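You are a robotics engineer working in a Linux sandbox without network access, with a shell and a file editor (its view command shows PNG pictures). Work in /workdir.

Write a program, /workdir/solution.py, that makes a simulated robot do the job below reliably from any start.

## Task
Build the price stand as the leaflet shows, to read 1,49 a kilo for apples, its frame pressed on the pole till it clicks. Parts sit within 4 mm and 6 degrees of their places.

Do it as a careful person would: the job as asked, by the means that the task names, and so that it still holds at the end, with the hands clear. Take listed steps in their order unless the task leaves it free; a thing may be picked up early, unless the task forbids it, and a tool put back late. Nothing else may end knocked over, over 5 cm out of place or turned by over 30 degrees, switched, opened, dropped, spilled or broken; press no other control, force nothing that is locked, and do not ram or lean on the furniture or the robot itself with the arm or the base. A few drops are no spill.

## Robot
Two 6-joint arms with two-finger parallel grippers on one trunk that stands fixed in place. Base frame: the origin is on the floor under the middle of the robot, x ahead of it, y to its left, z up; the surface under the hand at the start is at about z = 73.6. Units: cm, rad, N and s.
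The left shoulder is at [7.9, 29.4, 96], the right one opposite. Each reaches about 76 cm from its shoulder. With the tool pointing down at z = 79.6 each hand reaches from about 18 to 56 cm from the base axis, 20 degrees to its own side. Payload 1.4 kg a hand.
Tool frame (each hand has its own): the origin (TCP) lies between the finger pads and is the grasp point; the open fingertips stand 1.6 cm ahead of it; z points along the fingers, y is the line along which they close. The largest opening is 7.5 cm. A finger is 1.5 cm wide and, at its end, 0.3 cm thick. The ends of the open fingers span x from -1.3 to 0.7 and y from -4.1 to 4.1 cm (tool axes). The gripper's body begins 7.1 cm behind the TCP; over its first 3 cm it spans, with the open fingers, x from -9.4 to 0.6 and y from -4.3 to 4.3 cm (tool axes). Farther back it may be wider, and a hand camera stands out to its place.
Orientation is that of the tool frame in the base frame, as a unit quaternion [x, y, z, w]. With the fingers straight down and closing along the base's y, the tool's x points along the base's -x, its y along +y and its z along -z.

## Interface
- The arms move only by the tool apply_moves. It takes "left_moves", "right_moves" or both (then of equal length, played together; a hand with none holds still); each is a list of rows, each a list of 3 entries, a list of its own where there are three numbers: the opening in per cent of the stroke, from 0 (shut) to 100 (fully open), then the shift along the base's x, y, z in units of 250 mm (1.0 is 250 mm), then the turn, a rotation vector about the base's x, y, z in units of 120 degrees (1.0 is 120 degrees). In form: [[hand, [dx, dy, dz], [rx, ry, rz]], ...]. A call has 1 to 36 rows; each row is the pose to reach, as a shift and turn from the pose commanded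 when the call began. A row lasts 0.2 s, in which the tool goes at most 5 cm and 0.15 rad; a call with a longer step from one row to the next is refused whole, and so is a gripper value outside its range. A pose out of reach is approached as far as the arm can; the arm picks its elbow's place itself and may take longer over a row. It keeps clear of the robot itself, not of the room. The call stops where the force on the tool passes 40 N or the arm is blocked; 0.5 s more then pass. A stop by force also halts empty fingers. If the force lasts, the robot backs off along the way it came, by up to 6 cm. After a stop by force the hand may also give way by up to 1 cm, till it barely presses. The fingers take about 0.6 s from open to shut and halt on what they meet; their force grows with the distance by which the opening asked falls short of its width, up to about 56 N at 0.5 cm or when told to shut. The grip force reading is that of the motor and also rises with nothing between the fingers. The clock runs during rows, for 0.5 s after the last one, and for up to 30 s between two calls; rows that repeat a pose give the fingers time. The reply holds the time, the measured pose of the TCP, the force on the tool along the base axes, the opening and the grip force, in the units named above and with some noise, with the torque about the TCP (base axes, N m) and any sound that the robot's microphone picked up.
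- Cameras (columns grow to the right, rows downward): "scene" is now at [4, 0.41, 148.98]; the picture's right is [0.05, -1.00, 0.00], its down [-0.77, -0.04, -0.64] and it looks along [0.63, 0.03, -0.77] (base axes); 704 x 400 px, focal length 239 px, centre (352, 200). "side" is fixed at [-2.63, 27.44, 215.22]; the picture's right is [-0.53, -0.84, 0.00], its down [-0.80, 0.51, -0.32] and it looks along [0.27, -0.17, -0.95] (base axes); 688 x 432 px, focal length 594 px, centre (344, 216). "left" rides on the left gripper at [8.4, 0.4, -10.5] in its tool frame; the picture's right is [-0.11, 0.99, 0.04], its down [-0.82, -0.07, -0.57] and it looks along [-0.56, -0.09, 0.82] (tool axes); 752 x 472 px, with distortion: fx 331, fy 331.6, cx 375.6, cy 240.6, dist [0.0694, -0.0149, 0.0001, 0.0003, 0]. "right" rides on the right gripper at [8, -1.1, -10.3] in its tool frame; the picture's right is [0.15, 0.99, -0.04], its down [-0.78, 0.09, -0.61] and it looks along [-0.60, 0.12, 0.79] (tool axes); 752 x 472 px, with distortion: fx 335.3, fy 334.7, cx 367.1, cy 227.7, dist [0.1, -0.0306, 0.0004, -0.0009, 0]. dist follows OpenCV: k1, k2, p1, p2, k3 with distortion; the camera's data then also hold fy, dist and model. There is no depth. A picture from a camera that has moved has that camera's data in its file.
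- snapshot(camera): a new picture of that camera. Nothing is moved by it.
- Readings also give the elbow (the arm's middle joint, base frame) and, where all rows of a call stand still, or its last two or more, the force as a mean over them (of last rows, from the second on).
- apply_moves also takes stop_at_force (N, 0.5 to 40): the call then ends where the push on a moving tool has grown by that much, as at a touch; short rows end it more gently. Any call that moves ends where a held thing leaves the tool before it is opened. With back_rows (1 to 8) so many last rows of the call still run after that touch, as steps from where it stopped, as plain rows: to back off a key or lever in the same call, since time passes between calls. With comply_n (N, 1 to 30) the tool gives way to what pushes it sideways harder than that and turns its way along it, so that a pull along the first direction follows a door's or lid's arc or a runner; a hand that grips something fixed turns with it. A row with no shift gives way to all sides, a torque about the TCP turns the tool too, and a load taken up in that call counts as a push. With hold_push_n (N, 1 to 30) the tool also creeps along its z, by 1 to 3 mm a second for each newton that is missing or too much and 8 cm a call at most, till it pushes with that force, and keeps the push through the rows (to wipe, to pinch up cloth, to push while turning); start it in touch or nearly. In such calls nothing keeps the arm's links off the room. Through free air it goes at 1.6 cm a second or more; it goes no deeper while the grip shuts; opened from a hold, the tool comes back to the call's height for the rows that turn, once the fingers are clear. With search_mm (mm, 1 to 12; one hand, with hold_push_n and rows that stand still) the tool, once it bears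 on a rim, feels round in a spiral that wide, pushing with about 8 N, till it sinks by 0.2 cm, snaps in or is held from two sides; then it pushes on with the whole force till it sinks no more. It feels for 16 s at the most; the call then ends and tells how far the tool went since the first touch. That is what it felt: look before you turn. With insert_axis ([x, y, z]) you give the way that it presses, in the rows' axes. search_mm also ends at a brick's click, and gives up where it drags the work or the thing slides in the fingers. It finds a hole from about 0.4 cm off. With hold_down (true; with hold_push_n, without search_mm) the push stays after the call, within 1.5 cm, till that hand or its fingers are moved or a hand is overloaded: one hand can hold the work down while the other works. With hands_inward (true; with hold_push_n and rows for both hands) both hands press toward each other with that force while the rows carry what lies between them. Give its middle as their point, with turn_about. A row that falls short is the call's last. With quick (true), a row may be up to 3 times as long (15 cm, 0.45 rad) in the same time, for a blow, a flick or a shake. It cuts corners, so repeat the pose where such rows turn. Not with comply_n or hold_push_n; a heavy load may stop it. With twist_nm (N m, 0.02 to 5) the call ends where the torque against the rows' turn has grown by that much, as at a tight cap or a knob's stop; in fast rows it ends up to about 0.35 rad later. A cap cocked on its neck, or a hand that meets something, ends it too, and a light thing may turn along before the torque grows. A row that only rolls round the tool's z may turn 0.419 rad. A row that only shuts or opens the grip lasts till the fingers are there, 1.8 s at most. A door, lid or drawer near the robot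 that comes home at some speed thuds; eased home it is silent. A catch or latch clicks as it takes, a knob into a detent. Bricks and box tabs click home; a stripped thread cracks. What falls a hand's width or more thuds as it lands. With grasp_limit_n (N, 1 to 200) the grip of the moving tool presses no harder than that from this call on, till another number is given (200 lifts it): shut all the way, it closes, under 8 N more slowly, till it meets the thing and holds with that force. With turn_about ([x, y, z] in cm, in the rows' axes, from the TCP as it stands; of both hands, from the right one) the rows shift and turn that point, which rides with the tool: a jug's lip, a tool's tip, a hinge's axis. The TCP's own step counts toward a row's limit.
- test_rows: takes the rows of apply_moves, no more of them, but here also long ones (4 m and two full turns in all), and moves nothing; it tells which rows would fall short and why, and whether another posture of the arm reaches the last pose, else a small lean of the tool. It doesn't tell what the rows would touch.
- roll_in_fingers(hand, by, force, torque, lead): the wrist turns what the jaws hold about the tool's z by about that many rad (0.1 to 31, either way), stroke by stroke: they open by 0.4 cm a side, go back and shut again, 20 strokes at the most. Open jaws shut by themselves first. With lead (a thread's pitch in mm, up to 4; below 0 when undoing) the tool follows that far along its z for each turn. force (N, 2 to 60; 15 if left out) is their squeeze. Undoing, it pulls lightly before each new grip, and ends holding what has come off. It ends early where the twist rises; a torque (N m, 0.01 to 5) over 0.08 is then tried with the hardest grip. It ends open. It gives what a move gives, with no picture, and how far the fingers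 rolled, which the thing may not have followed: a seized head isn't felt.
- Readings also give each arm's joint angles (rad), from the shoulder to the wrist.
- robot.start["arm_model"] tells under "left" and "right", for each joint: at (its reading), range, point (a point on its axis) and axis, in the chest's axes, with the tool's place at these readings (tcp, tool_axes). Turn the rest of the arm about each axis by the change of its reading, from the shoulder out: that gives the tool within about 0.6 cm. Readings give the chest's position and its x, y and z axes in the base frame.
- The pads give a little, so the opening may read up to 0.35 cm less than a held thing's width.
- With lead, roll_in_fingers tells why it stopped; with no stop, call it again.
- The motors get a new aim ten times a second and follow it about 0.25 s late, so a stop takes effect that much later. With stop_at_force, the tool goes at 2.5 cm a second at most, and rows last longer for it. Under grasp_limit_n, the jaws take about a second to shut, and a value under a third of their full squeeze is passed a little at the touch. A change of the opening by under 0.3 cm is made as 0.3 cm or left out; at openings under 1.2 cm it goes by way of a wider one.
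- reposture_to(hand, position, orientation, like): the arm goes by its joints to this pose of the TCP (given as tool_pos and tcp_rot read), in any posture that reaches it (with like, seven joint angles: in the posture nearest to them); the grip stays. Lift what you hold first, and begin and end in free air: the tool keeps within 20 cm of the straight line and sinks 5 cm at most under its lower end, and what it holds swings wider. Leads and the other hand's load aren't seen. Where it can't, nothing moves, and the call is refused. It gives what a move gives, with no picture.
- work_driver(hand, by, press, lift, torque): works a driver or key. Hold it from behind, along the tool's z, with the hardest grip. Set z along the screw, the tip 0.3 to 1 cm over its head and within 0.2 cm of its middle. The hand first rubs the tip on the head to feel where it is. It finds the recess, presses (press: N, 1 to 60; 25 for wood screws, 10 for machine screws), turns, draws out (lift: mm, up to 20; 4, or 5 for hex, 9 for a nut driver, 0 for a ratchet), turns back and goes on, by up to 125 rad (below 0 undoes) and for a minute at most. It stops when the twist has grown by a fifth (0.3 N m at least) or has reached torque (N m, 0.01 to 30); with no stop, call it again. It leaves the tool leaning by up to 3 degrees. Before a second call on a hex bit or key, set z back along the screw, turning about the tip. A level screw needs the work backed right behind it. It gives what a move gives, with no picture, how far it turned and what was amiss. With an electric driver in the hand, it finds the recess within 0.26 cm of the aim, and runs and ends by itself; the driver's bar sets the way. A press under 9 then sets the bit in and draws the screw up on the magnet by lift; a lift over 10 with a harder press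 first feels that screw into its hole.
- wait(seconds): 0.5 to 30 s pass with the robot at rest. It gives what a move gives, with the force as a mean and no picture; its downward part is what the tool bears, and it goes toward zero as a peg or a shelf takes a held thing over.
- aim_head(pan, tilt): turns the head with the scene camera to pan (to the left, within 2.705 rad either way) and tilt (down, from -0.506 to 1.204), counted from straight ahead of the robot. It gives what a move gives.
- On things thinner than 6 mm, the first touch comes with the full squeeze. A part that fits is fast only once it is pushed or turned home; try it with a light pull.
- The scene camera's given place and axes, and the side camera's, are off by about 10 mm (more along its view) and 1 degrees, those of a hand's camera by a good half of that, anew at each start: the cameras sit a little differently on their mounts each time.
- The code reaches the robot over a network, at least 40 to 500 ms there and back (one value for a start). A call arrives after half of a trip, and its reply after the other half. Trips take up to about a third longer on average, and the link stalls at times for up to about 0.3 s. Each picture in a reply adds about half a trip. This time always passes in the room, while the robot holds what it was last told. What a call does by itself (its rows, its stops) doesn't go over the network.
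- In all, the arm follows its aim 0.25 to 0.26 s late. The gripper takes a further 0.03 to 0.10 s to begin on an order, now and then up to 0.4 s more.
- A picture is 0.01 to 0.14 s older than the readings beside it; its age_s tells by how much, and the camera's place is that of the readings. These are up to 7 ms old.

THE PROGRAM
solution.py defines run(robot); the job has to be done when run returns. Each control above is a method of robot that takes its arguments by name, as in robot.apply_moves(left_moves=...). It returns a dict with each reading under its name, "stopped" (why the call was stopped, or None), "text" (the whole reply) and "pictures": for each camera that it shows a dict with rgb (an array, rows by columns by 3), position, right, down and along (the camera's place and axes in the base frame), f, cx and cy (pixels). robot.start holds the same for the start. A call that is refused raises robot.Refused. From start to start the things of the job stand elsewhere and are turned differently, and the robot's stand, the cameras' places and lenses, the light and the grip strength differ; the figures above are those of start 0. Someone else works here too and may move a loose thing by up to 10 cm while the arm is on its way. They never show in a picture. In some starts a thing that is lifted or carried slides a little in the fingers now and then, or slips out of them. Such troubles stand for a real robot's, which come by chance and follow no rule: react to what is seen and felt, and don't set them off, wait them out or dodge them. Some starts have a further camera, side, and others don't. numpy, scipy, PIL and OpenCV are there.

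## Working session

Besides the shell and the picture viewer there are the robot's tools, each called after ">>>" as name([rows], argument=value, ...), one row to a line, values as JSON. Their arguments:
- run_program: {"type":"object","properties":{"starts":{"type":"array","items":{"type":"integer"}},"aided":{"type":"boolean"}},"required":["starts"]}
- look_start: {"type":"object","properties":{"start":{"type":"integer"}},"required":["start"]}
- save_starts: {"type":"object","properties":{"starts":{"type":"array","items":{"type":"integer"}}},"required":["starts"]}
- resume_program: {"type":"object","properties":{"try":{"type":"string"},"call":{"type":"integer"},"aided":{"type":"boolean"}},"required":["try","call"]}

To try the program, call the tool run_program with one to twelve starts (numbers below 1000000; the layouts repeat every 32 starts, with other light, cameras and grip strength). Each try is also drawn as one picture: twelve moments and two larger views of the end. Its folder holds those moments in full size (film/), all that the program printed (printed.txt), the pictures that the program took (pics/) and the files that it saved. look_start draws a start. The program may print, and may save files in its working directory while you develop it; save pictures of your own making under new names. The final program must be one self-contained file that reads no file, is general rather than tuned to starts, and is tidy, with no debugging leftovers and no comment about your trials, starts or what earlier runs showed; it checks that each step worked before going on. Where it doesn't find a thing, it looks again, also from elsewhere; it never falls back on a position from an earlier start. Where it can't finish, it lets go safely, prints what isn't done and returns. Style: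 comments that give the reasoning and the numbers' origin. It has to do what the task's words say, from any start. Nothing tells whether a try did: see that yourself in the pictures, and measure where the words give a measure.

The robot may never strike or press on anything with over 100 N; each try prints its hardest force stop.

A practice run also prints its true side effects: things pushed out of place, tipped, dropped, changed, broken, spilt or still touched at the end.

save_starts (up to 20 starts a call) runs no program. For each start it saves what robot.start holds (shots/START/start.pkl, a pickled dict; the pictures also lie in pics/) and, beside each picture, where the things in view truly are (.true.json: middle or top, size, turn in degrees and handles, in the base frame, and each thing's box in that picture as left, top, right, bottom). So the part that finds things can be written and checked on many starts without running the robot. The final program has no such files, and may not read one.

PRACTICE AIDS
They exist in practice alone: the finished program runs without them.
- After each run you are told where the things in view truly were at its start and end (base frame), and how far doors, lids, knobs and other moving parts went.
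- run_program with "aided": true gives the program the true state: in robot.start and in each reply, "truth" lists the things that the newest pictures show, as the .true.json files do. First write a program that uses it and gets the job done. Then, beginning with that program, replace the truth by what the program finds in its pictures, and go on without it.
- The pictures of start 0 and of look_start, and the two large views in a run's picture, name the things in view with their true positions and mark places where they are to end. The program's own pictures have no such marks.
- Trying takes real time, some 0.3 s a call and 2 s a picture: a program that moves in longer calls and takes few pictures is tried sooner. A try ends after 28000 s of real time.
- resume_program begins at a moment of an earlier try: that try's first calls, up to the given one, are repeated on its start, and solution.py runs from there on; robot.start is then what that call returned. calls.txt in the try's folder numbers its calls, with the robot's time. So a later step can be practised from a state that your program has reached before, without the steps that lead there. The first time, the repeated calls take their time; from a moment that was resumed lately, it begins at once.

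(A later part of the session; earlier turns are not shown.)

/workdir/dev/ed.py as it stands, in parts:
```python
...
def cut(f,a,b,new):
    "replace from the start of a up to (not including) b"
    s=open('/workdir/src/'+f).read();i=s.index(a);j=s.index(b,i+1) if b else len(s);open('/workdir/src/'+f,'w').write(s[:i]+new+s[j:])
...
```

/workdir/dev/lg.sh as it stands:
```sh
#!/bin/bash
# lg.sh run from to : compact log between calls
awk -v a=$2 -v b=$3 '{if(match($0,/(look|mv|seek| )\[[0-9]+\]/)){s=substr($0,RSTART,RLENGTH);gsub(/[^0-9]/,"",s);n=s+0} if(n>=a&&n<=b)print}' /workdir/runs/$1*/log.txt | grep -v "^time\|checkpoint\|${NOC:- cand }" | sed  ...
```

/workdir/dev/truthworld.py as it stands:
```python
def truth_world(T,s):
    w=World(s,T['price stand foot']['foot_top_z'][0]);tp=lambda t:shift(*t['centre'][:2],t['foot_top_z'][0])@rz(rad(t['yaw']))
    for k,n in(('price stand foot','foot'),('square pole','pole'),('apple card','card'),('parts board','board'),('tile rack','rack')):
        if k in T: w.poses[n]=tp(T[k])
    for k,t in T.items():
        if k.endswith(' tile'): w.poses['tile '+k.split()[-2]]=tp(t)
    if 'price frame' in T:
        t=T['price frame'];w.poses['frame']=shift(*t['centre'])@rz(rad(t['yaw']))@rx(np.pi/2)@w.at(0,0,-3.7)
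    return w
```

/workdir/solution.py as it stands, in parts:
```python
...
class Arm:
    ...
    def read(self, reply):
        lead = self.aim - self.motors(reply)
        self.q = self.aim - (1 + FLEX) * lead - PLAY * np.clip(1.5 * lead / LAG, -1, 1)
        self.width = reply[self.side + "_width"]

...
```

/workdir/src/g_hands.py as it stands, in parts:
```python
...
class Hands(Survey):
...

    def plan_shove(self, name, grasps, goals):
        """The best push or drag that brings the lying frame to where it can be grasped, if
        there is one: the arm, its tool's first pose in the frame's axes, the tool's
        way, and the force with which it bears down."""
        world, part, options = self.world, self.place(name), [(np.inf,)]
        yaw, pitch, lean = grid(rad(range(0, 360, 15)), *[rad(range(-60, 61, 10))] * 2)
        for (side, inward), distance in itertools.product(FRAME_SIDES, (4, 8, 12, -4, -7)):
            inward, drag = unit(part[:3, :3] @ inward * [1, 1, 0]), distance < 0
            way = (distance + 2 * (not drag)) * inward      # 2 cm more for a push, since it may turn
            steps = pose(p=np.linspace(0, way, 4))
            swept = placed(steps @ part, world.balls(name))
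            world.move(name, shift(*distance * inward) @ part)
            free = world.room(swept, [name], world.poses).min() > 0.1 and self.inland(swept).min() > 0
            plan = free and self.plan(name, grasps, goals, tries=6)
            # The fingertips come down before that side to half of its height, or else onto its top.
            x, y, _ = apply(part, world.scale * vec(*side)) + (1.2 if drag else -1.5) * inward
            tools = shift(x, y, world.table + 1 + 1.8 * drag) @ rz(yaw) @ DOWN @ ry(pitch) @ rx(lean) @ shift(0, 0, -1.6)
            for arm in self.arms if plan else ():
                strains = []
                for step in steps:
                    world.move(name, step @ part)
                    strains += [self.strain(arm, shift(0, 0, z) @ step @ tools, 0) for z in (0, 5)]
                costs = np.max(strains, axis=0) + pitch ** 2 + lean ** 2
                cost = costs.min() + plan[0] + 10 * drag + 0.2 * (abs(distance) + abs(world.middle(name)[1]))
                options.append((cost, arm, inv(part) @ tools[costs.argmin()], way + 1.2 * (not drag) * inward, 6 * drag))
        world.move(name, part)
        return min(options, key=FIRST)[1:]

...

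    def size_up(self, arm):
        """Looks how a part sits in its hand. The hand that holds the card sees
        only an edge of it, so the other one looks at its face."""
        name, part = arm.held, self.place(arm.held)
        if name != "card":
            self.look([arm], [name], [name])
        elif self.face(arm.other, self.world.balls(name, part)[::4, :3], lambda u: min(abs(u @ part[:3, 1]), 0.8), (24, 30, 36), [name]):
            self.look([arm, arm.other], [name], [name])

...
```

```bash
cd /workdir && dev/lg.sh 091_start875 0 140 170 | grep -v "foot scene\|board scene\|rack scene" | head -70; ls runs/091_start875/film
```

```text
===== frame
 seek[89] frame scene True 0.6s table
 mv[90] l travel 56.7 miss [-0.1 0.0 -0.0] F [-6.7, -0.8, 0.4]
 look[91] l S[0.0, 0.0] foot:0.0 board:0.0 rack:0.0 dl[0. 0. 0. 0. 0. 0.]
 seek[91] frame left True 0.8s table
 mv[93] l travel 4.4 miss [0.0 0.2 0.1] F [0.3, 0.6, 1.1]
 look[94] l S[0.75, 0.3] frame:0.7 dl[0.0 0.0 -0.1 0.2 0. 0.1] d_frame[-0.0 -0.0 0.0 -0.1 0.1 -0.0]
 mv[95] l trace 1.3 miss [-0.1 -0.1 -0.1] F [-1.5, 0.6, 1.6]
 mv[96] l trace 3.9 miss [-0.1 -0.0 -0.2] F [-7.5, 0.2, 2.5]
 mv[97] l trace 0.2 miss [-0.3 -0.1 -0.3] F [-4.1, -0.2, 4.4] w0.00
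 mv[98] l trace 3.7 miss [-1.4 0.4 -2.4] F [6.8, 0.4, 0.2]
 mv[99] l trace 2.9 miss [0.0 0.1 0.0] F [1.1, -0.1, -1.1]
 mv[100] l trace 5.0 miss [-0.0 0. -0.1] F [-1.1, -0.4, -1.4]
Trouble with the x: the frame had to be slid into reach
===== frame
 mv[102] l travel 57.1 miss [0.1 0.0 -0.] F [1.0, 0.8, 1.5]
 seek[104] frame scene True 0.6s table
 mv[105] l travel 56.5 miss [-0.1 -0.0 -0.1] F [-6.5, -1.1, 1.0]
 look[106] l S[0.0, 0.0] foot:0.0 board:0.0 rack:0.0 dl[0. 0. 0. 0. 0. 0.]
 seek[106] frame left True 0.8s table
 mv[108] l travel 4.2 miss [-0.0 0.0 -0.0] F [-2.6, -0.6, 1.2]
 look[109] l S[0.7] frame:0.7 dl[0.0 -0. -0.0 0.0 0.0 0.0] d_frame[-0.2 -0.1 0.0 -0.4 0.3 -0.2]
 mv[110] l trace 1.1 miss [0.1 0.0 0.1] F [-0.8, -0.4, 1.2]
 mv[111] l trace 4.1 miss [-0.1 -0.0 -0.2] F [-5.8, 0.5, 1.6]
 mv[112] l trace 0.3 miss [-0.3 0.0 -0.3] F [-0.9, 0.0, 3.7] w0.00
 mv[113] l trace 3.7 miss [-1.3 0.5 -2.5] F [5.7, -0.1, -0.4]
 mv[114] l trace 2.9 miss [-0.1 0.0 -0.4] F [-0.1, -0.5, -2.0]
 mv[115] l trace 5.5 miss [0.0 -0.1 -0.0] F [0.6, 0.1, -1.4]
Trouble with the x: the frame had to be slid into reach
===== frame
 mv[117] l travel 57.1 miss [0.0 0.0 0.0] F [1.8, 2.0, 0.8]
 seek[119] frame scene True 0.6s table
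 mv[120] l travel 56.5 miss [-0.0 0.1 -0.2] F [-6.4, -1.0, 0.9]
 look[121] l S[0.0, 0.0] foot:0.0 board:0.0 rack:0.0 dl[0. 0. 0. 0. 0. 0.]
 seek[121] frame left True 0.8s table
 mv[123] l travel 4.3 miss [0.0 0.0 0.2] F [-1.3, 0.5, 1.1]
 look[124] l S[0.7] frame:0.7 dl[0.0 -0. -0.0 0.0 0.0 0.0] d_frame[-0.1 -0.1 0.1 -0.2 0.3 -0.2]
 mv[125] l trace 1.4 miss [0.0 0.0 0.2] F [-0.2, -0.1, 2.1]
 mv[126] l trace 4.2 miss [-0.1 -0.0 -0.2] F [-5.6, 0.0, 0.4]
 mv[127] l trace 0.3 miss [-0.3 0.0 -0.3] F [-2.7, 0.2, 4.4] w0.00
 mv[128] l trace 3.6 miss [-1.4 0.5 -2.5] F [6.0, 0.3, -0.1]
 mv[129] l trace 2.9 miss [-0.1 0.3 -0.3] F [0.8, -0.7, -2.0]
 mv[130] l trace 5.4 miss [-0.1 0.0 -0.3] F [-0.3, 1.1, -2.4]
Trouble with the x: the frame had to be slid into reach
===== frame
 mv[132] l travel 56.9 miss [0.1 -0.0 -0.] F [1.5, 0.9, 1.6]
 seek[134] frame scene True 0.6s table
 mv[135] l travel 56.4 miss [-0.0 0.0 0.] F [-5.7, -0.6, 0.4]
 look[136] l S[0.0, 0.0] foot:0.0 board:0.0 rack:0.0 dl[0. 0. 0. 0. 0. 0.]
 seek[136] frame left True 0.7s table
 mv[138] l travel 4.2 miss [0. 0.1 0.1] F [0.4, 0.1, 1.0]
 look[139] l S[0.7] frame:0.7 dl[0.0 -0.0 -0.0 0.0 0.0 0.0] d_frame[-0.2 -0.0 0.1 -0.4 0.3 -0.3]
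 mv[140] l trace 1.2 miss [0.0 0.2 0.0] F [-1.4, 0.7, 1.4]
00_0s.png
01_26s.png
02_88s.png
03_110s.png
04_143s.png
05_180s.png
06_253s.png
07_336s.png
08_429s.png
09_498s.png
10_594s.png
11_679s.png
```

View /workdir/runs/091_start875/film.png

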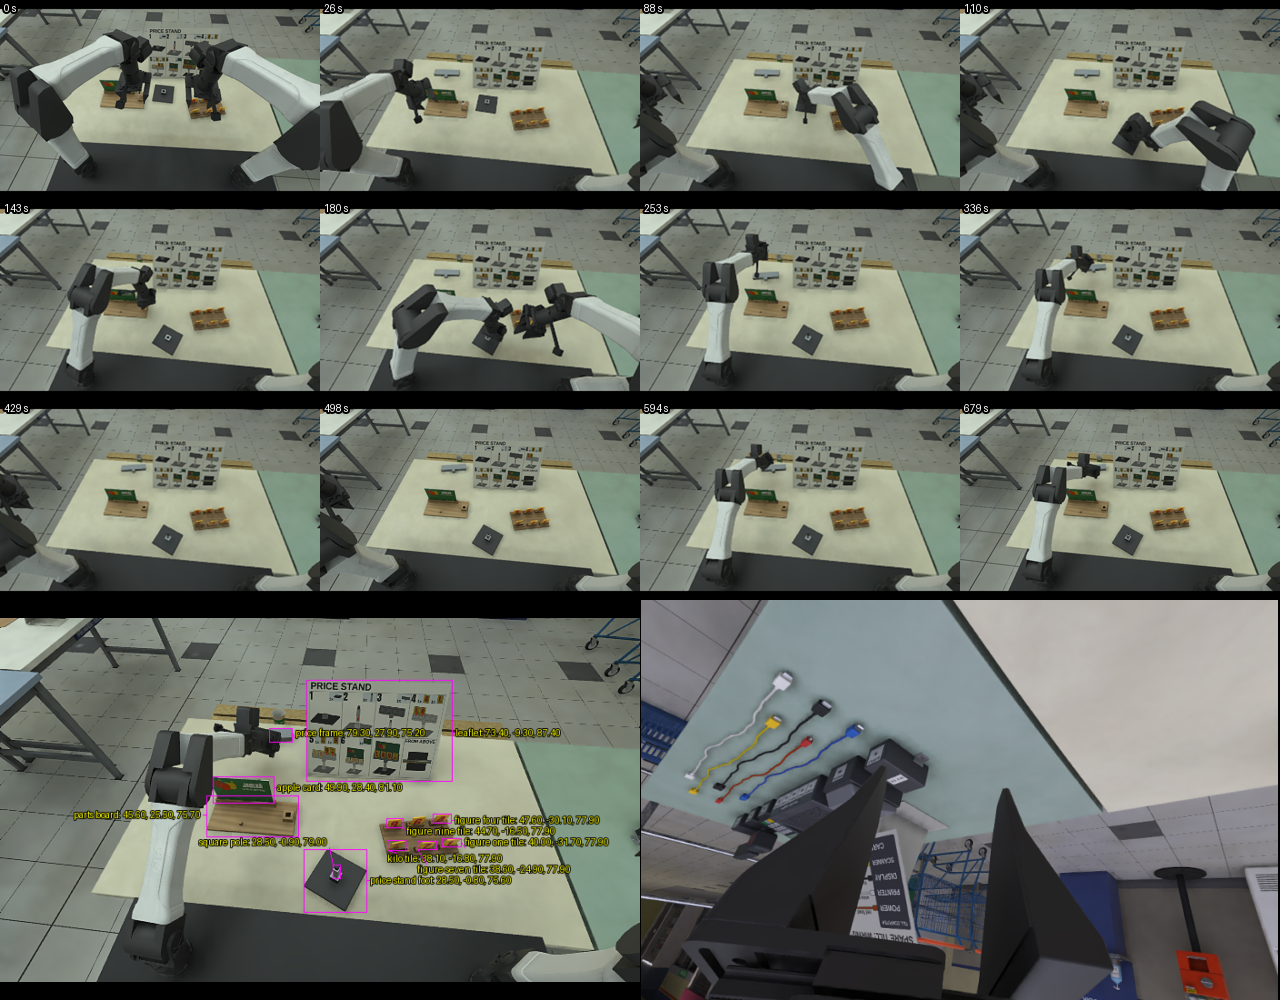

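```bash
cd /workdir && python3 - <<'EOF'
exec(open('/workdir/dev/ed.py').read())
old=open('/workdir/dev/src_087b/g_hands.py').read()
cut('g_hands.py','    def plan_shove(','    def size_up(',old[old.index('    def plan_shove('):old.index('    def size_up(')])
EOF
diff -r src dev/src_087b; python3 dev/final.py; cp -r src dev/src_092; python3 -m pyflakes solution.py 2>/dev/null | head; awk 'length>135' solution.py | wc -l
```

```text
diff -r src/e_rig.py dev/src_087b/e_rig.py
35d34
<         self.fallen = set()     # tiles that were picked up lying, till their front has been read
diff -r src/f_survey.py dev/src_087b/f_survey.py
27c27
<             "green": ramp(g - r, 0.08, 0.2) * ramp(g - b, -0.1, 0), "red": r - g, "light": light, "ink": -r,
---
>             "green": ramp(g - r, 0.08, 0.2) * ramp(g - b, -0.1, 0), "red": r - g, "light": light,
232,233c232
<         fallen = bool(lying(M)) or name in self.fallen      # then either end may be its top
<         ways = [M] + [M @ turn([0, np.pi, 0], world.shape(name).middle)] * fallen
---
>         ways = [M] + [M @ turn([0, np.pi, 0], world.shape(name).middle)] * int(lying(M))     # lying, it has no up
241,247d239
<         def mark(way):
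<             """A tile's back only has a small mark near its top. Unlike a shadow or the rim
<             of a gleam, that is darker than what lies to both its sides."""
<             x, z = grid(np.arange(-0.4, 0.45, 0.1), np.arange(4.4, 5.45, 0.1))
<             left, middle, right = (sample("ink", way, x + dx, z) for dx in (-0.7, 0, 0.7))
<             return np.max(middle - np.maximum(left, right))
< 
260a253
>             # A back only has a small dark mark near its top.
262c255,256
<                 least, readings = -1, [(mark(way), "back", k) for k, way in enumerate(ways)]
---
>                 least, spot = 0, grid(np.arange(-1, 1, 0.1), np.arange(3.6, 5.2, 0.1))
>                 readings = [(np.ptp(sample("light", way, *spot)), "back", k) for k, way in enumerate(ways)]
266c260
<                                          for label, cells in FIGURES.items() if (label, name) != ("six", "tile nine") or not fallen]
---
>                                          for label, cells in FIGURES.items() if (label, name) != ("six", "tile nine") or not lying(M)]
diff -r src/g_hands.py dev/src_087b/g_hands.py
364,366d363
<             if kind_of(name) == "tile" and lying(part):
<                 self.fallen.add(name)
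<         self.reread([arm])
369,380d365
<     def reread(self, eyes):
<         """Reads a fallen tile in the first of these hands again, in their last
<         pictures. Tells whether it is held another way round than was thought."""
<         arm, name, before = eyes[0], eyes[0].held, eyes[0].in_hand
<         for eye in eyes:
<             if name in self.fallen:
<                 if self.figure({eye.side: eye.view}, eye.side, name) in FIGURES:
<                     self.fallen.remove(name)
<                 change = inv(arm.tool @ arm.in_hand) @ self.world.poses[name]
<                 arm.in_hand, arm.grasp = arm.in_hand @ change, inv(change) @ arm.grasp
<         return apart(before, arm.in_hand)[1] > 1
< 
397a383,386
>         if kind_of(name) == "tile" and lying(self.place(name)):     # only now is its top plain to see
>             self.figure({arm.side: arm.view}, arm.side, name)
>             change = inv(arm.tool @ arm.in_hand) @ self.world.poses[name]
>             arm.in_hand, arm.grasp = arm.in_hand @ change, inv(change) @ arm.grasp
diff -r src/h_job.py dev/src_087b/h_job.py
141,142d140
<             if self.reread(eyes):
<                 raise Trouble(f"the {name} is held the wrong way round")
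218,219d215
<                 if world.poses[name][2, 2] < 0:
<                     raise Trouble(f"the {name} is upside down")
2499 lines
3
```

>>> run_program(starts=[847,976,849,850,851,852,853,854,855,907,856,857])

```text
start 847: the program ran to its end; ended at 880 s after 340 calls; force stops 0; side effects: none; picture: runs/092_start847/film.png
truly, at the start (base frame, cm): price stand foot middle [35.7, 9.7, 76.0], turned -6.0 degrees; square pole middle [45.5, 22.0, 79.6], turned 160.0 degrees; figure one tile middle [51.9, -15.6, 78.2], turned 68.0 degrees; figure four tile middle [46.6, -28.6, 78.2], turned -112.0 degrees; figure nine tile middle [44.9, -12.8, 78.2], turned -112.0 degrees; kilo tile middle [39.7, -25.8, 78.2], turned 68.0 degrees; apple card middle [55.8, 32.2, 81.4], turned -118.0 degrees; price frame middle [40.8, 34.8, 76.1], turned -19.0 degrees; figure seven tile middle [42.3, -19.3, 78.2], turned -112.0 degrees; figure six tile middle [49.2, -22.1, 78.2], turned -112.0 degrees; tile rack middle [45.8, -20.7, 75.8], turned -112.0 degrees; parts board middle [50.6, 31.7, 76.1], turned -118.0 degrees
truly, at the end (base frame, cm): price stand foot middle [31.3, -5.8, 76.0], turned -114.0 degrees; square pole middle [31.3, -5.8, 79.4], turned 156.0 degrees; figure one tile middle [25.0, -3.6, 87.5], turned -24.0 degrees; figure four tile middle [29.0, -5.4, 87.5], turned -24.0 degrees; figure nine tile middle [33.1, -7.2, 87.5], turned -24.0 degrees; kilo tile middle [37.2, -9.0, 87.5], turned -24.0 degrees; apple card middle [31.4, -5.5, 90.8], turned -24.0 degrees; price frame middle [31.3, -5.8, 85.6], turned -24.0 degrees; parts board middle [50.7, 31.7, 76.1], turned -118.0 degrees
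The price stand is built.

start 976: the program ran to its end; ended at 787 s after 315 calls; force stops 0; side effects: none; picture: runs/092_start976/film.png
truly, at the start (base frame, cm): price stand foot middle [44.6, 1.5, 75.5], turned -135.0 degrees; square pole middle [44.4, 16.5, 79.5], turned -99.0 degrees; figure one tile middle [37.8, -29.1, 78.0], turned -127.0 degrees; figure four tile middle [44.5, -34.2, 78.0], turned -127.0 degrees; figure nine tile middle [47.0, -16.5, 78.0], turned -127.0 degrees; kilo tile middle [54.1, -21.9, 78.0], turned -127.0 degrees; apple card middle [50.3, 31.6, 81.7], turned -94.0 degrees; price frame middle [57.7, 24.5, 75.0], turned 87.0 degrees; figure seven tile middle [42.3, -22.8, 78.0], turned -127.0 degrees; tile rack middle [45.9, -25.4, 75.3], turned -127.0 degrees; figure six tile middle [49.4, -28.1, 78.0], turned -127.0 degrees; parts board middle [45.2, 28.7, 75.6], turned -94.0 degrees
truly, at the end (base frame, cm): price stand foot middle [30.3, -2.4, 75.5], turned -136.0 degrees; square pole middle [30.3, -2.4, 79.3], turned -136.0 degrees; figure one tile middle [24.7, 2.6, 88.4], turned -46.0 degrees; figure four tile middle [28.1, -1.0, 88.4], turned -46.0 degrees; figure nine tile middle [31.6, -4.5, 88.4], turned -46.0 degrees; kilo tile middle [35.0, -8.2, 88.4], turned -46.0 degrees; apple card middle [30.5, -2.2, 92.1], turned -46.0 degrees; price frame middle [30.3, -2.4, 86.3], turned -46.0 degrees; parts board middle [45.2, 28.7, 75.6], turned -94.0 degrees; figure six tile middle [49.5, -28.2, 78.0], turned -127.0 degrees; figure seven tile middle [42.5, -22.9, 78.0], turned -127.0 degrees; tile rack middle [45.9, -25.5, 75.3], turned -127.0 degrees
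The price stand is built.

start 849: the program ran to its end; ended at 781 s after 311 calls; force stops 0; side effects: none; picture: runs/092_start849/film.png
truly, at the start (base frame, cm): price stand foot middle [45.1, 5.5, 75.8], turned -105.0 degrees; square pole middle [57.1, 21.4, 79.5], turned 1.0 degrees; figure one tile middle [39.4, -24.4, 78.1], turned -64.0 degrees; figure four tile middle [46.6, -20.9, 78.1], turned -64.0 degrees; figure nine tile middle [33.1, -11.3, 78.1], turned -64.0 degrees; kilo tile middle [40.4, -7.8, 78.1], turned -64.0 degrees; apple card middle [63.0, 35.3, 81.5], turned -96.0 degrees; price frame middle [48.0, 32.5, 75.9], turned -120.0 degrees; figure seven tile middle [36.2, -17.8, 78.1], turned -64.0 degrees; figure six tile middle [43.5, -14.4, 78.1], turned -64.0 degrees; tile rack middle [40.0, -16.0, 75.6], turned -64.0 degrees; parts board middle [58.2, 32.7, 75.9], turned -96.0 degrees
truly, at the end (base frame, cm): price stand foot middle [45.1, 5.5, 75.8], turned -105.0 degrees; square pole middle [45.1, 5.5, 79.3], turned -15.0 degrees; figure one tile middle [38.3, 6.8, 87.8], turned -15.0 degrees; figure four tile middle [42.7, 5.6, 87.8], turned -15.0 degrees; figure nine tile middle [47.1, 4.3, 87.8], turned -15.0 degrees; kilo tile middle [51.6, 3.1, 87.8], turned -16.0 degrees; apple card middle [45.1, 5.9, 91.2], turned -15.0 degrees; price frame middle [45.1, 5.5, 85.8], turned -15.0 degrees; figure seven tile middle [36.1, -17.9, 78.1], turned -64.0 degrees
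The price stand is built.

start 850: the program ran to its end; ended at 804 s after 303 calls; force stops 0; side effects: none; picture: runs/092_start850/film.png
truly, at the start (base frame, cm): price stand foot middle [29.0, 11.5, 75.3], turned 178.0 degrees; square pole middle [42.1, 28.2, 79.1], turned -163.0 degrees; figure one tile middle [40.6, -20.8, 77.7], turned -108.0 degrees; figure four tile middle [48.4, -23.4, 77.7], turned -108.0 degrees; figure nine tile middle [45.2, -6.6, 77.7], turned -108.0 degrees; kilo tile middle [53.4, -9.3, 77.7], turned -108.0 degrees; apple card middle [40.8, 43.7, 81.2], turned -68.0 degrees; price frame middle [29.5, 33.3, 75.4], turned -80.0 degrees; parts board middle [37.6, 39.1, 75.4], turned -68.0 degrees; leaflet middle [65.7, 16.6, 86.9], turned -79.0 degrees; figure seven tile middle [42.9, -13.7, 77.7], turned -108.0 degrees; figure six tile middle [51.0, -16.4, 77.7], turned -108.0 degrees; tile rack middle [47.0, -15.1, 75.1], turned -108.0 degrees
truly, at the end (base frame, cm): price stand foot middle [28.4, -1.4, 75.3], turned 46.0 degrees; square pole middle [28.3, -1.4, 78.9], turned 137.0 degrees; figure one tile middle [22.7, 3.0, 87.6], turned -42.0 degrees; figure four tile middle [26.2, -0.2, 87.6], turned -42.0 degrees; figure nine tile middle [29.7, -3.4, 87.6], turned -42.0 degrees; kilo tile middle [33.2, -6.6, 87.6], turned -42.0 degrees; apple card middle [28.7, -1.1, 91.1], turned -42.0 degrees; price frame middle [28.3, -1.4, 85.6], turned -42.0 degrees; parts board middle [37.7, 39.1, 75.4], turned -68.0 degrees
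The price stand is built.

start 851: the program ran to its end; ended at 814 s after 315 calls; force stops 0; side effects: none; picture: runs/092_start851/film.png
truly, at the start (base frame, cm): price stand foot middle [57.9, -0.6, 75.7], turned 98.0 degrees; square pole middle [57.8, 22.5, 79.1], turned -64.0 degrees; figure one tile middle [40.2, -26.2, 77.8], turned -120.0 degrees; figure four tile middle [46.6, -29.9, 77.8], turned -120.0 degrees; figure nine tile middle [46.8, -14.6, 77.8], turned -119.0 degrees; kilo tile middle [53.3, -18.4, 77.8], turned -120.0 degrees; apple card middle [53.4, 32.9, 80.9], turned -70.0 degrees; price frame middle [38.9, 12.9, 75.2], turned -138.0 degrees; figure seven tile middle [43.5, -20.4, 77.8], turned -120.0 degrees; tile rack middle [46.6, -22.2, 75.5], turned -120.0 degrees; figure six tile middle [49.9, -24.1, 77.8], turned -120.0 degrees; parts board middle [53.6, 28.8, 75.8], turned -61.0 degrees
truly, at the end (base frame, cm): price stand foot middle [29.5, -6.3, 75.7], turned -175.0 degrees; square pole middle [29.4, -6.2, 78.9], turned 6.0 degrees; figure one tile middle [28.4, 0.1, 86.7], turned -84.0 degrees; figure four tile middle [28.8, -4.1, 86.7], turned -84.0 degrees; figure nine tile middle [29.2, -8.4, 86.7], turned -84.0 degrees; kilo tile middle [29.6, -12.7, 86.7], turned -84.0 degrees; apple card middle [29.8, -6.2, 89.8], turned -84.0 degrees; price frame middle [29.4, -6.2, 84.8], turned -84.0 degrees
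The price stand is built.

start 852: the program ran to its end; ended at 856 s after 337 calls; force stops 0; side effects: none; picture: runs/092_start852/film.png
truly, at the start (base frame, cm): price stand foot middle [46.8, 7.9, 76.0], turned -95.0 degrees; square pole middle [47.9, 30.2, 79.9], turned 152.0 degrees; figure one tile middle [45.5, -26.5, 78.4], turned -82.0 degrees; figure four tile middle [53.6, -25.4, 78.4], turned -82.0 degrees; figure nine tile middle [43.4, -11.4, 78.4], turned -82.0 degrees; kilo tile middle [51.8, -10.2, 78.4], turned -82.0 degrees; apple card middle [59.3, 38.0, 81.9], turned -122.0 degrees; price frame middle [42.1, 46.3, 75.9], turned 18.0 degrees; figure seven tile middle [44.4, -18.9, 78.4], turned -82.0 degrees; tile rack middle [48.5, -18.4, 75.7], turned -82.0 degrees; figure six tile middle [52.9, -17.8, 78.4], turned -82.0 degrees; parts board middle [53.6, 37.8, 76.1], turned -122.0 degrees; leaflet middle [72.4, -1.0, 87.5], turned -88.0 degrees
truly, at the end (base frame, cm): price stand foot middle [29.3, -5.9, 76.0], turned 175.0 degrees; square pole middle [29.3, -5.9, 79.7], turned 85.0 degrees; figure one tile middle [22.0, -5.8, 88.6], turned -5.0 degrees; figure four tile middle [26.8, -6.3, 88.6], turned -5.0 degrees; figure nine tile middle [31.7, -6.7, 88.6], turned -5.0 degrees; kilo tile middle [36.5, -7.1, 88.6], turned -5.0 degrees; apple card middle [29.4, -5.7, 92.1], turned -5.0 degrees; price frame middle [29.3, -5.9, 86.5], turned -5.0 degrees; parts board middle [53.6, 37.8, 76.1], turned -123.0 degrees
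Trouble with the foot: the foot can't be seen where expected
The price stand is built.

start 853: the program ran to its end; ended at 883 s after 307 calls; force stops 0; side effects: none; picture: runs/092_start853/film.png
truly, at the start (base frame, cm): price stand foot middle [38.3, -8.1, 76.1], turned -3.0 degrees; square pole middle [57.7, 3.0, 79.8], turned 89.0 degrees; figure one tile middle [43.2, -32.5, 78.4], turned -137.0 degrees; figure four tile middle [48.7, -38.4, 78.4], turned -137.0 degrees; figure nine tile middle [53.9, -22.5, 78.4], turned -137.0 degrees; kilo tile middle [59.4, -28.5, 78.4], turned -137.0 degrees; apple card middle [63.9, 16.9, 81.8], turned -97.0 degrees; price frame middle [49.3, 27.5, 76.1], turned 32.0 degrees; figure seven tile middle [48.5, -27.5, 78.4], turned -137.0 degrees; tile rack middle [51.4, -30.6, 75.8], turned -137.0 degrees; figure six tile middle [54.1, -33.5, 78.4], turned -137.0 degrees
truly, at the end (base frame, cm): price stand foot middle [32.0, 0.3, 76.1], turned 4.0 degrees; square pole middle [32.0, 0.2, 79.6], turned 4.0 degrees; figure one tile middle [30.9, 7.2, 88.1], turned -86.0 degrees; figure four tile middle [31.3, 2.6, 88.1], turned -86.0 degrees; figure nine tile middle [31.6, -2.1, 88.1], turned -86.0 degrees; kilo tile middle [32.0, -6.7, 88.1], turned -86.0 degrees; apple card middle [32.4, 0.3, 91.5], turned -86.0 degrees; price frame middle [32.0, 0.2, 86.1], turned -86.0 degrees; figure seven tile middle [48.5, -27.5, 78.4], turned -137.0 degrees; figure six tile middle [54.0, -33.4, 78.4], turned -137.0 degrees; tile rack middle [51.3, -30.5, 75.8], turned -137.0 degrees
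The price stand is built.

start 854: the program ran to its end; ended at 757 s after 316 calls; force stops 0; side effects: none; picture: runs/092_start854/film.png
truly, at the start (base frame, cm): price stand foot middle [40.2, 7.6, 76.2], turned 143.0 degrees; square pole middle [42.2, 29.1, 80.2], turned -162.0 degrees; figure one tile middle [39.3, -23.5, 78.7], turned -115.0 degrees; figure four tile middle [47.1, -27.1, 78.7], turned -115.0 degrees; figure nine tile middle [45.5, -9.3, 78.7], turned -115.0 degrees; kilo tile middle [53.6, -13.0, 78.7], turned -115.0 degrees; apple card middle [43.6, 45.2, 82.3], turned -77.0 degrees; price frame middle [32.1, 34.7, 76.6], turned -159.0 degrees; parts board middle [39.6, 41.0, 76.3], turned -77.0 degrees; figure seven tile middle [42.3, -16.3, 78.7], turned -115.0 degrees; figure six tile middle [50.3, -20.0, 78.7], turned -115.0 degrees; tile rack middle [46.3, -18.2, 76.0], turned -115.0 degrees
truly, at the end (base frame, cm): price stand foot middle [27.7, 4.0, 76.2], turned 95.0 degrees; square pole middle [27.7, 4.0, 80.0], turned -85.0 degrees; figure one tile middle [26.4, 11.4, 89.0], turned -84.0 degrees; figure four tile middle [26.9, 6.5, 89.0], turned -84.0 degrees; figure nine tile middle [27.4, 1.6, 89.0], turned -84.0 degrees; kilo tile middle [27.9, -3.4, 89.0], turned -84.0 degrees; apple card middle [27.9, 4.0, 92.6], turned -84.0 degrees; price frame middle [27.7, 4.0, 86.9], turned -84.0 degrees; parts board middle [39.6, 41.0, 76.3], turned -77.0 degrees
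The price stand is built.

start 855: the program ran to its end; ended at 800 s after 312 calls; force stops 0; side effects: none; picture: runs/092_start855/film.png
truly, at the start (base frame, cm): price stand foot middle [35.7, 6.3, 75.5], turned -176.0 degrees; square pole middle [45.3, 34.9, 79.1], turned 45.0 degrees; figure one tile middle [50.0, -6.4, 77.7], turned -96.0 degrees; figure four tile middle [57.5, -7.2, 77.7], turned -96.0 degrees; figure nine tile middle [51.5, 7.5, 77.7], turned -96.0 degrees; kilo tile middle [59.0, 6.7, 77.7], turned -96.0 degrees; apple card middle [39.8, 47.1, 81.0], turned -51.0 degrees; price frame middle [34.5, 30.0, 75.5], turned 69.0 degrees; parts board middle [38.4, 43.5, 75.6], turned -51.0 degrees; figure seven tile middle [50.8, 0.5, 77.7], turned -96.0 degrees; tile rack middle [54.5, 0.1, 75.3], turned -96.0 degrees; figure six tile middle [58.3, -0.3, 77.7], turned -96.0 degrees; leaflet middle [72.5, 21.5, 87.2], turned -81.0 degrees
truly, at the end (base frame, cm): price stand foot middle [30.7, 2.2, 75.5], turned 75.0 degrees; square pole middle [30.6, 2.2, 78.9], turned -14.0 degrees; figure one tile middle [31.8, 8.8, 87.1], turned -104.0 degrees; figure four tile middle [30.7, 4.4, 87.1], turned -104.0 degrees; figure nine tile middle [29.6, 0.2, 87.0], turned -104.0 degrees; kilo tile middle [28.5, -4.2, 87.0], turned -104.0 degrees; apple card middle [31.0, 2.0, 90.3], turned -104.0 degrees; price frame middle [30.6, 2.2, 85.1], turned -104.0 degrees; parts board middle [38.4, 43.5, 75.6], turned -51.0 degrees
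The price stand is built.

start 907: the program ran to its end; ended at 914 s after 329 calls; force stops 0; side effects: none; picture: runs/092_start907/film.png
truly, at the start (base frame, cm): price stand foot middle [51.1, 1.1, 75.6], turned 175.0 degrees; square pole middle [45.7, 14.6, 79.2], turned -81.0 degrees; figure one tile middle [40.0, -31.7, 77.9], turned -78.0 degrees; figure four tile middle [47.6, -30.1, 77.9], turned -78.0 degrees; figure nine tile middle [44.7, -16.5, 77.9], turned -78.0 degrees; kilo tile middle [38.1, -16.8, 77.9], turned -72.0 degrees; apple card middle [49.9, 28.4, 81.1], turned -89.0 degrees; price frame middle [73.9, 31.8, 75.2], turned 93.0 degrees; figure seven tile middle [38.6, -24.9, 77.9], turned -78.0 degrees; figure six tile middle [46.2, -23.3, 77.9], turned -78.0 degrees; tile rack middle [42.5, -24.0, 75.5], turned -78.0 degrees; parts board middle [45.6, 25.5, 75.7], turned -89.0 degrees
truly, at the end (base frame, cm): price stand foot middle [31.4, 0.8, 75.6], turned 64.0 degrees; square pole middle [31.4, 0.8, 79.0], turned -26.0 degrees; figure one tile middle [25.2, 3.3, 87.1], turned -26.0 degrees; figure four tile middle [29.1, 1.4, 87.1], turned -26.0 degrees; figure nine tile middle [33.1, -0.6, 87.1], turned -26.0 degrees; kilo tile middle [37.1, -2.6, 87.1], turned -26.0 degrees; apple card middle [31.6, 1.2, 90.4], turned -26.0 degrees; price frame middle [31.4, 0.8, 85.2], turned -26.0 degrees; figure seven tile middle [38.6, -24.8, 77.9], turned -78.0 degrees; parts board middle [45.6, 25.5, 75.7], turned -89.0 degrees
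Trouble with the frame: the left arm was stopped (stopped in row 8 (left hand): the held thing left the tool; the commanded pose is now the measured one)
The price stand is built.

start 856: the program ran to its end; ended at 842 s after 348 calls; force stops 0; side effects: none; picture: runs/092_start856/film.png
truly, at the start (base frame, cm): price stand foot middle [49.3, 7.1, 74.8], turned 40.0 degrees; square pole middle [41.5, 25.1, 78.5], turned 80.0 degrees; figure one tile middle [43.4, -22.7, 77.1], turned -88.0 degrees; figure four tile middle [51.1, -22.5, 77.1], turned -88.0 degrees; figure nine tile middle [43.0, -8.4, 77.1], turned -88.0 degrees; kilo tile middle [50.7, -8.2, 77.1], turned -88.0 degrees; apple card middle [48.4, 38.3, 80.5], turned -100.0 degrees; price frame middle [65.9, 20.9, 74.3], turned 92.0 degrees; figure seven tile middle [43.2, -15.6, 77.1], turned -88.0 degrees; figure six tile middle [50.9, -15.3, 77.1], turned -88.0 degrees; tile rack middle [47.1, -15.5, 74.6], turned -88.0 degrees; parts board middle [43.5, 36.2, 74.9], turned -100.0 degrees
truly, at the end (base frame, cm): price stand foot middle [32.4, 7.9, 74.8], turned 5.0 degrees; square pole middle [32.4, 7.9, 78.3], turned 6.0 degrees; figure one tile middle [31.2, 14.6, 86.7], turned -84.0 degrees; figure four tile middle [31.6, 10.1, 86.7], turned -84.0 degrees; figure nine tile middle [32.0, 5.6, 86.7], turned -84.0 degrees; kilo tile middle [32.5, 0.9, 86.7], turned -85.0 degrees; apple card middle [32.7, 7.8, 90.0], turned -84.0 degrees; price frame middle [32.4, 7.9, 84.7], turned -84.0 degrees; parts board middle [43.5, 36.2, 74.9], turned -100.0 degrees
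Trouble with the foot: the left arm was stopped (stopped in row 7 (left hand): the held thing left the tool; the commanded pose is now the measured one)
The price stand is built.

start 857: the program ran to its end; ended at 837 s after 352 calls; force stops 0; side effects: none; picture: runs/092_start857/film.png
truly, at the start (base frame, cm): price stand foot middle [40.7, 9.7, 76.0], turned -117.0 degrees; square pole middle [52.5, 23.0, 79.5], turned 160.0 degrees; figure one tile middle [38.8, -28.0, 78.2], turned -84.0 degrees; figure four tile middle [46.2, -27.2, 78.2], turned -84.0 degrees; figure nine tile middle [37.3, -14.4, 78.2], turned -84.0 degrees; kilo tile middle [44.7, -13.6, 78.2], turned -84.0 degrees; apple card middle [60.9, 34.6, 81.3], turned -108.0 degrees; price frame middle [34.0, 47.2, 75.5], turned 100.0 degrees; figure seven tile middle [38.1, -21.2, 78.2], turned -84.0 degrees; figure six tile middle [45.4, -20.4, 78.2], turned -84.0 degrees; tile rack middle [41.7, -20.8, 75.8], turned -84.0 degrees; parts board middle [55.9, 33.2, 76.1], turned -108.0 degrees
truly, at the end (base frame, cm): price stand foot middle [28.1, -0.1, 76.0], turned 175.0 degrees; square pole middle [28.1, -0.1, 79.3], turned 85.0 degrees; figure one tile middle [21.6, 0.0, 87.3], turned -5.0 degrees; figure four tile middle [25.9, -0.4, 87.3], turned -5.0 degrees; figure nine tile middle [30.2, -0.8, 87.3], turned -5.0 degrees; kilo tile middle [34.6, -1.2, 87.3], turned -5.0 degrees; apple card middle [28.2, 0.2, 90.5], turned -5.0 degrees; price frame middle [28.1, -0.1, 85.4], turned -5.0 degrees; figure seven tile middle [38.3, -21.2, 78.2], turned -84.0 degrees
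The price stand is built.
```

View /workdir/runs/092_start852/film.png

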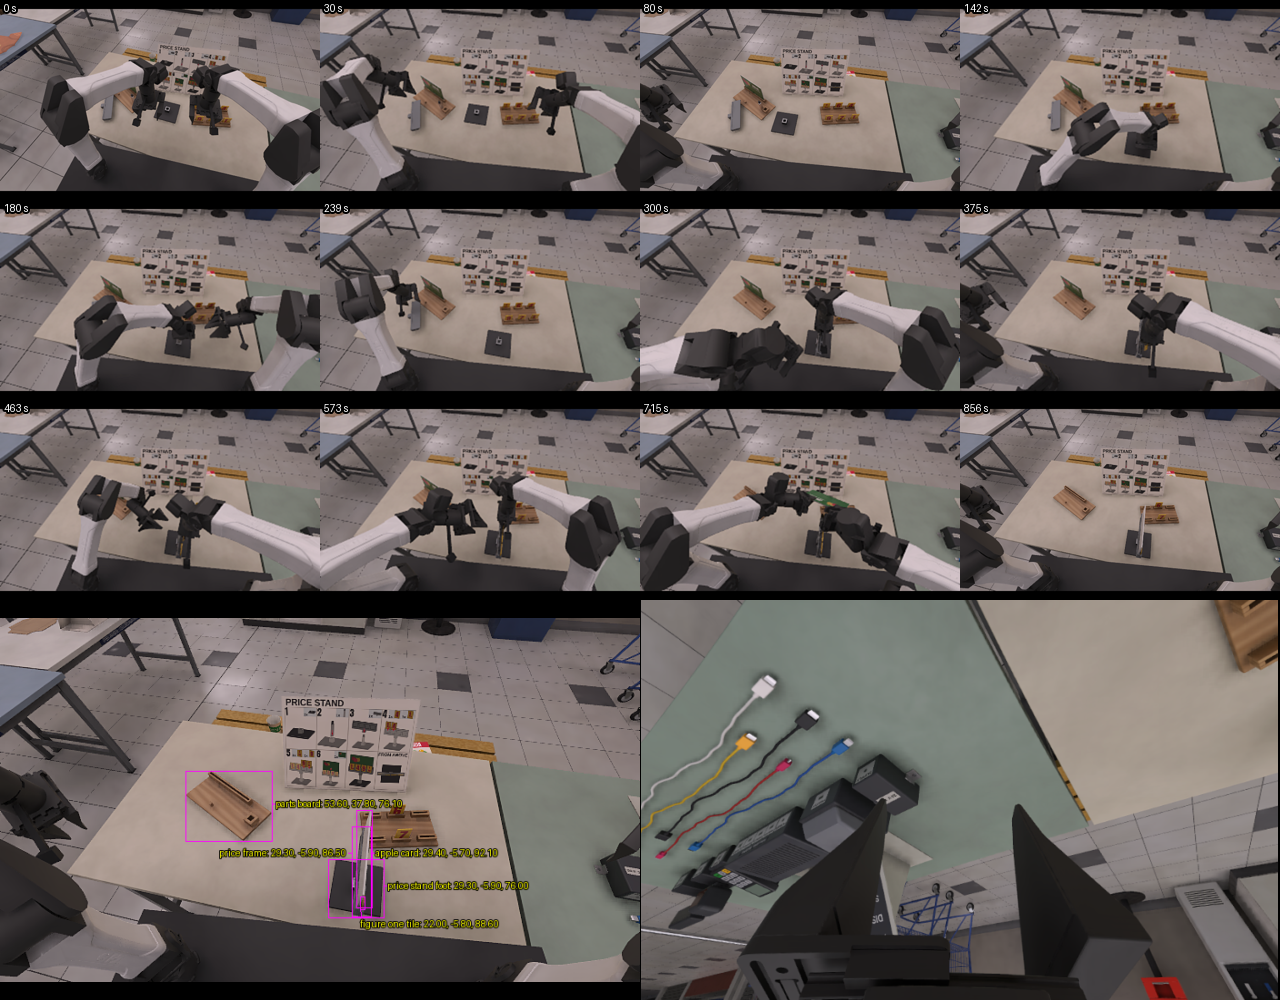

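```bash
cd /workdir && cp solution.py dev/solution_092.py && sed -n 9,45p runs/092_start852/calls.txt | tr '\n' ';'; ls runs/092_start852/pics/*.png | head -24 | xargs -n1 basename | tr '\n' ' '
```

```text
9 29.6 s apply_moves;10 29.7 s snapshot;11 64.1 s apply_moves;12 69.5 s apply_moves;13 69.6 s snapshot;14 79.2 s apply_moves;15 80.3 s aim_head;16 80.4 s snapshot;17 115.5 s apply_moves;18 115.6 s snapshot;19 118.8 s apply_moves;20 118.9 s snapshot;21 121.3 s apply_moves;22 121.4 s snapshot;23 123.1 s apply_moves;24 124.3 s apply_moves;25 125.5 s apply_moves;26 126.2 s apply_moves;27 128.8 s apply_moves;28 129.1 s snapshot;29 135.1 s apply_moves;30 135.2 s snapshot;31 139.0 s apply_moves;32 140.2 s apply_moves;33 140.9 s apply_moves;34 142.3 s apply_moves;35 143.1 s apply_moves;36 145.4 s apply_moves;37 145.5 s snapshot;38 152.3 s apply_moves;39 152.4 s snapshot;40 155.9 s apply_moves;41 155.9 s snapshot;42 157.8 s apply_moves;43 159.7 s apply_moves;44 159.8 s snapshot;45 161.5 s apply_moves;000_left.png 000_right.png 000_scene.png 000_side.png 004_left.png 005_right.png 007_scene.png 010_left.png 013_right.png 018_left.png 022_scene.png 025_left.png 027_left.png 029_left.png 036_left.png 039_left.png 047_left.png 050_left.png 052_left.png 055_left.png 061_left.png 065_left.png 066_right.png 068_left.png 
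```

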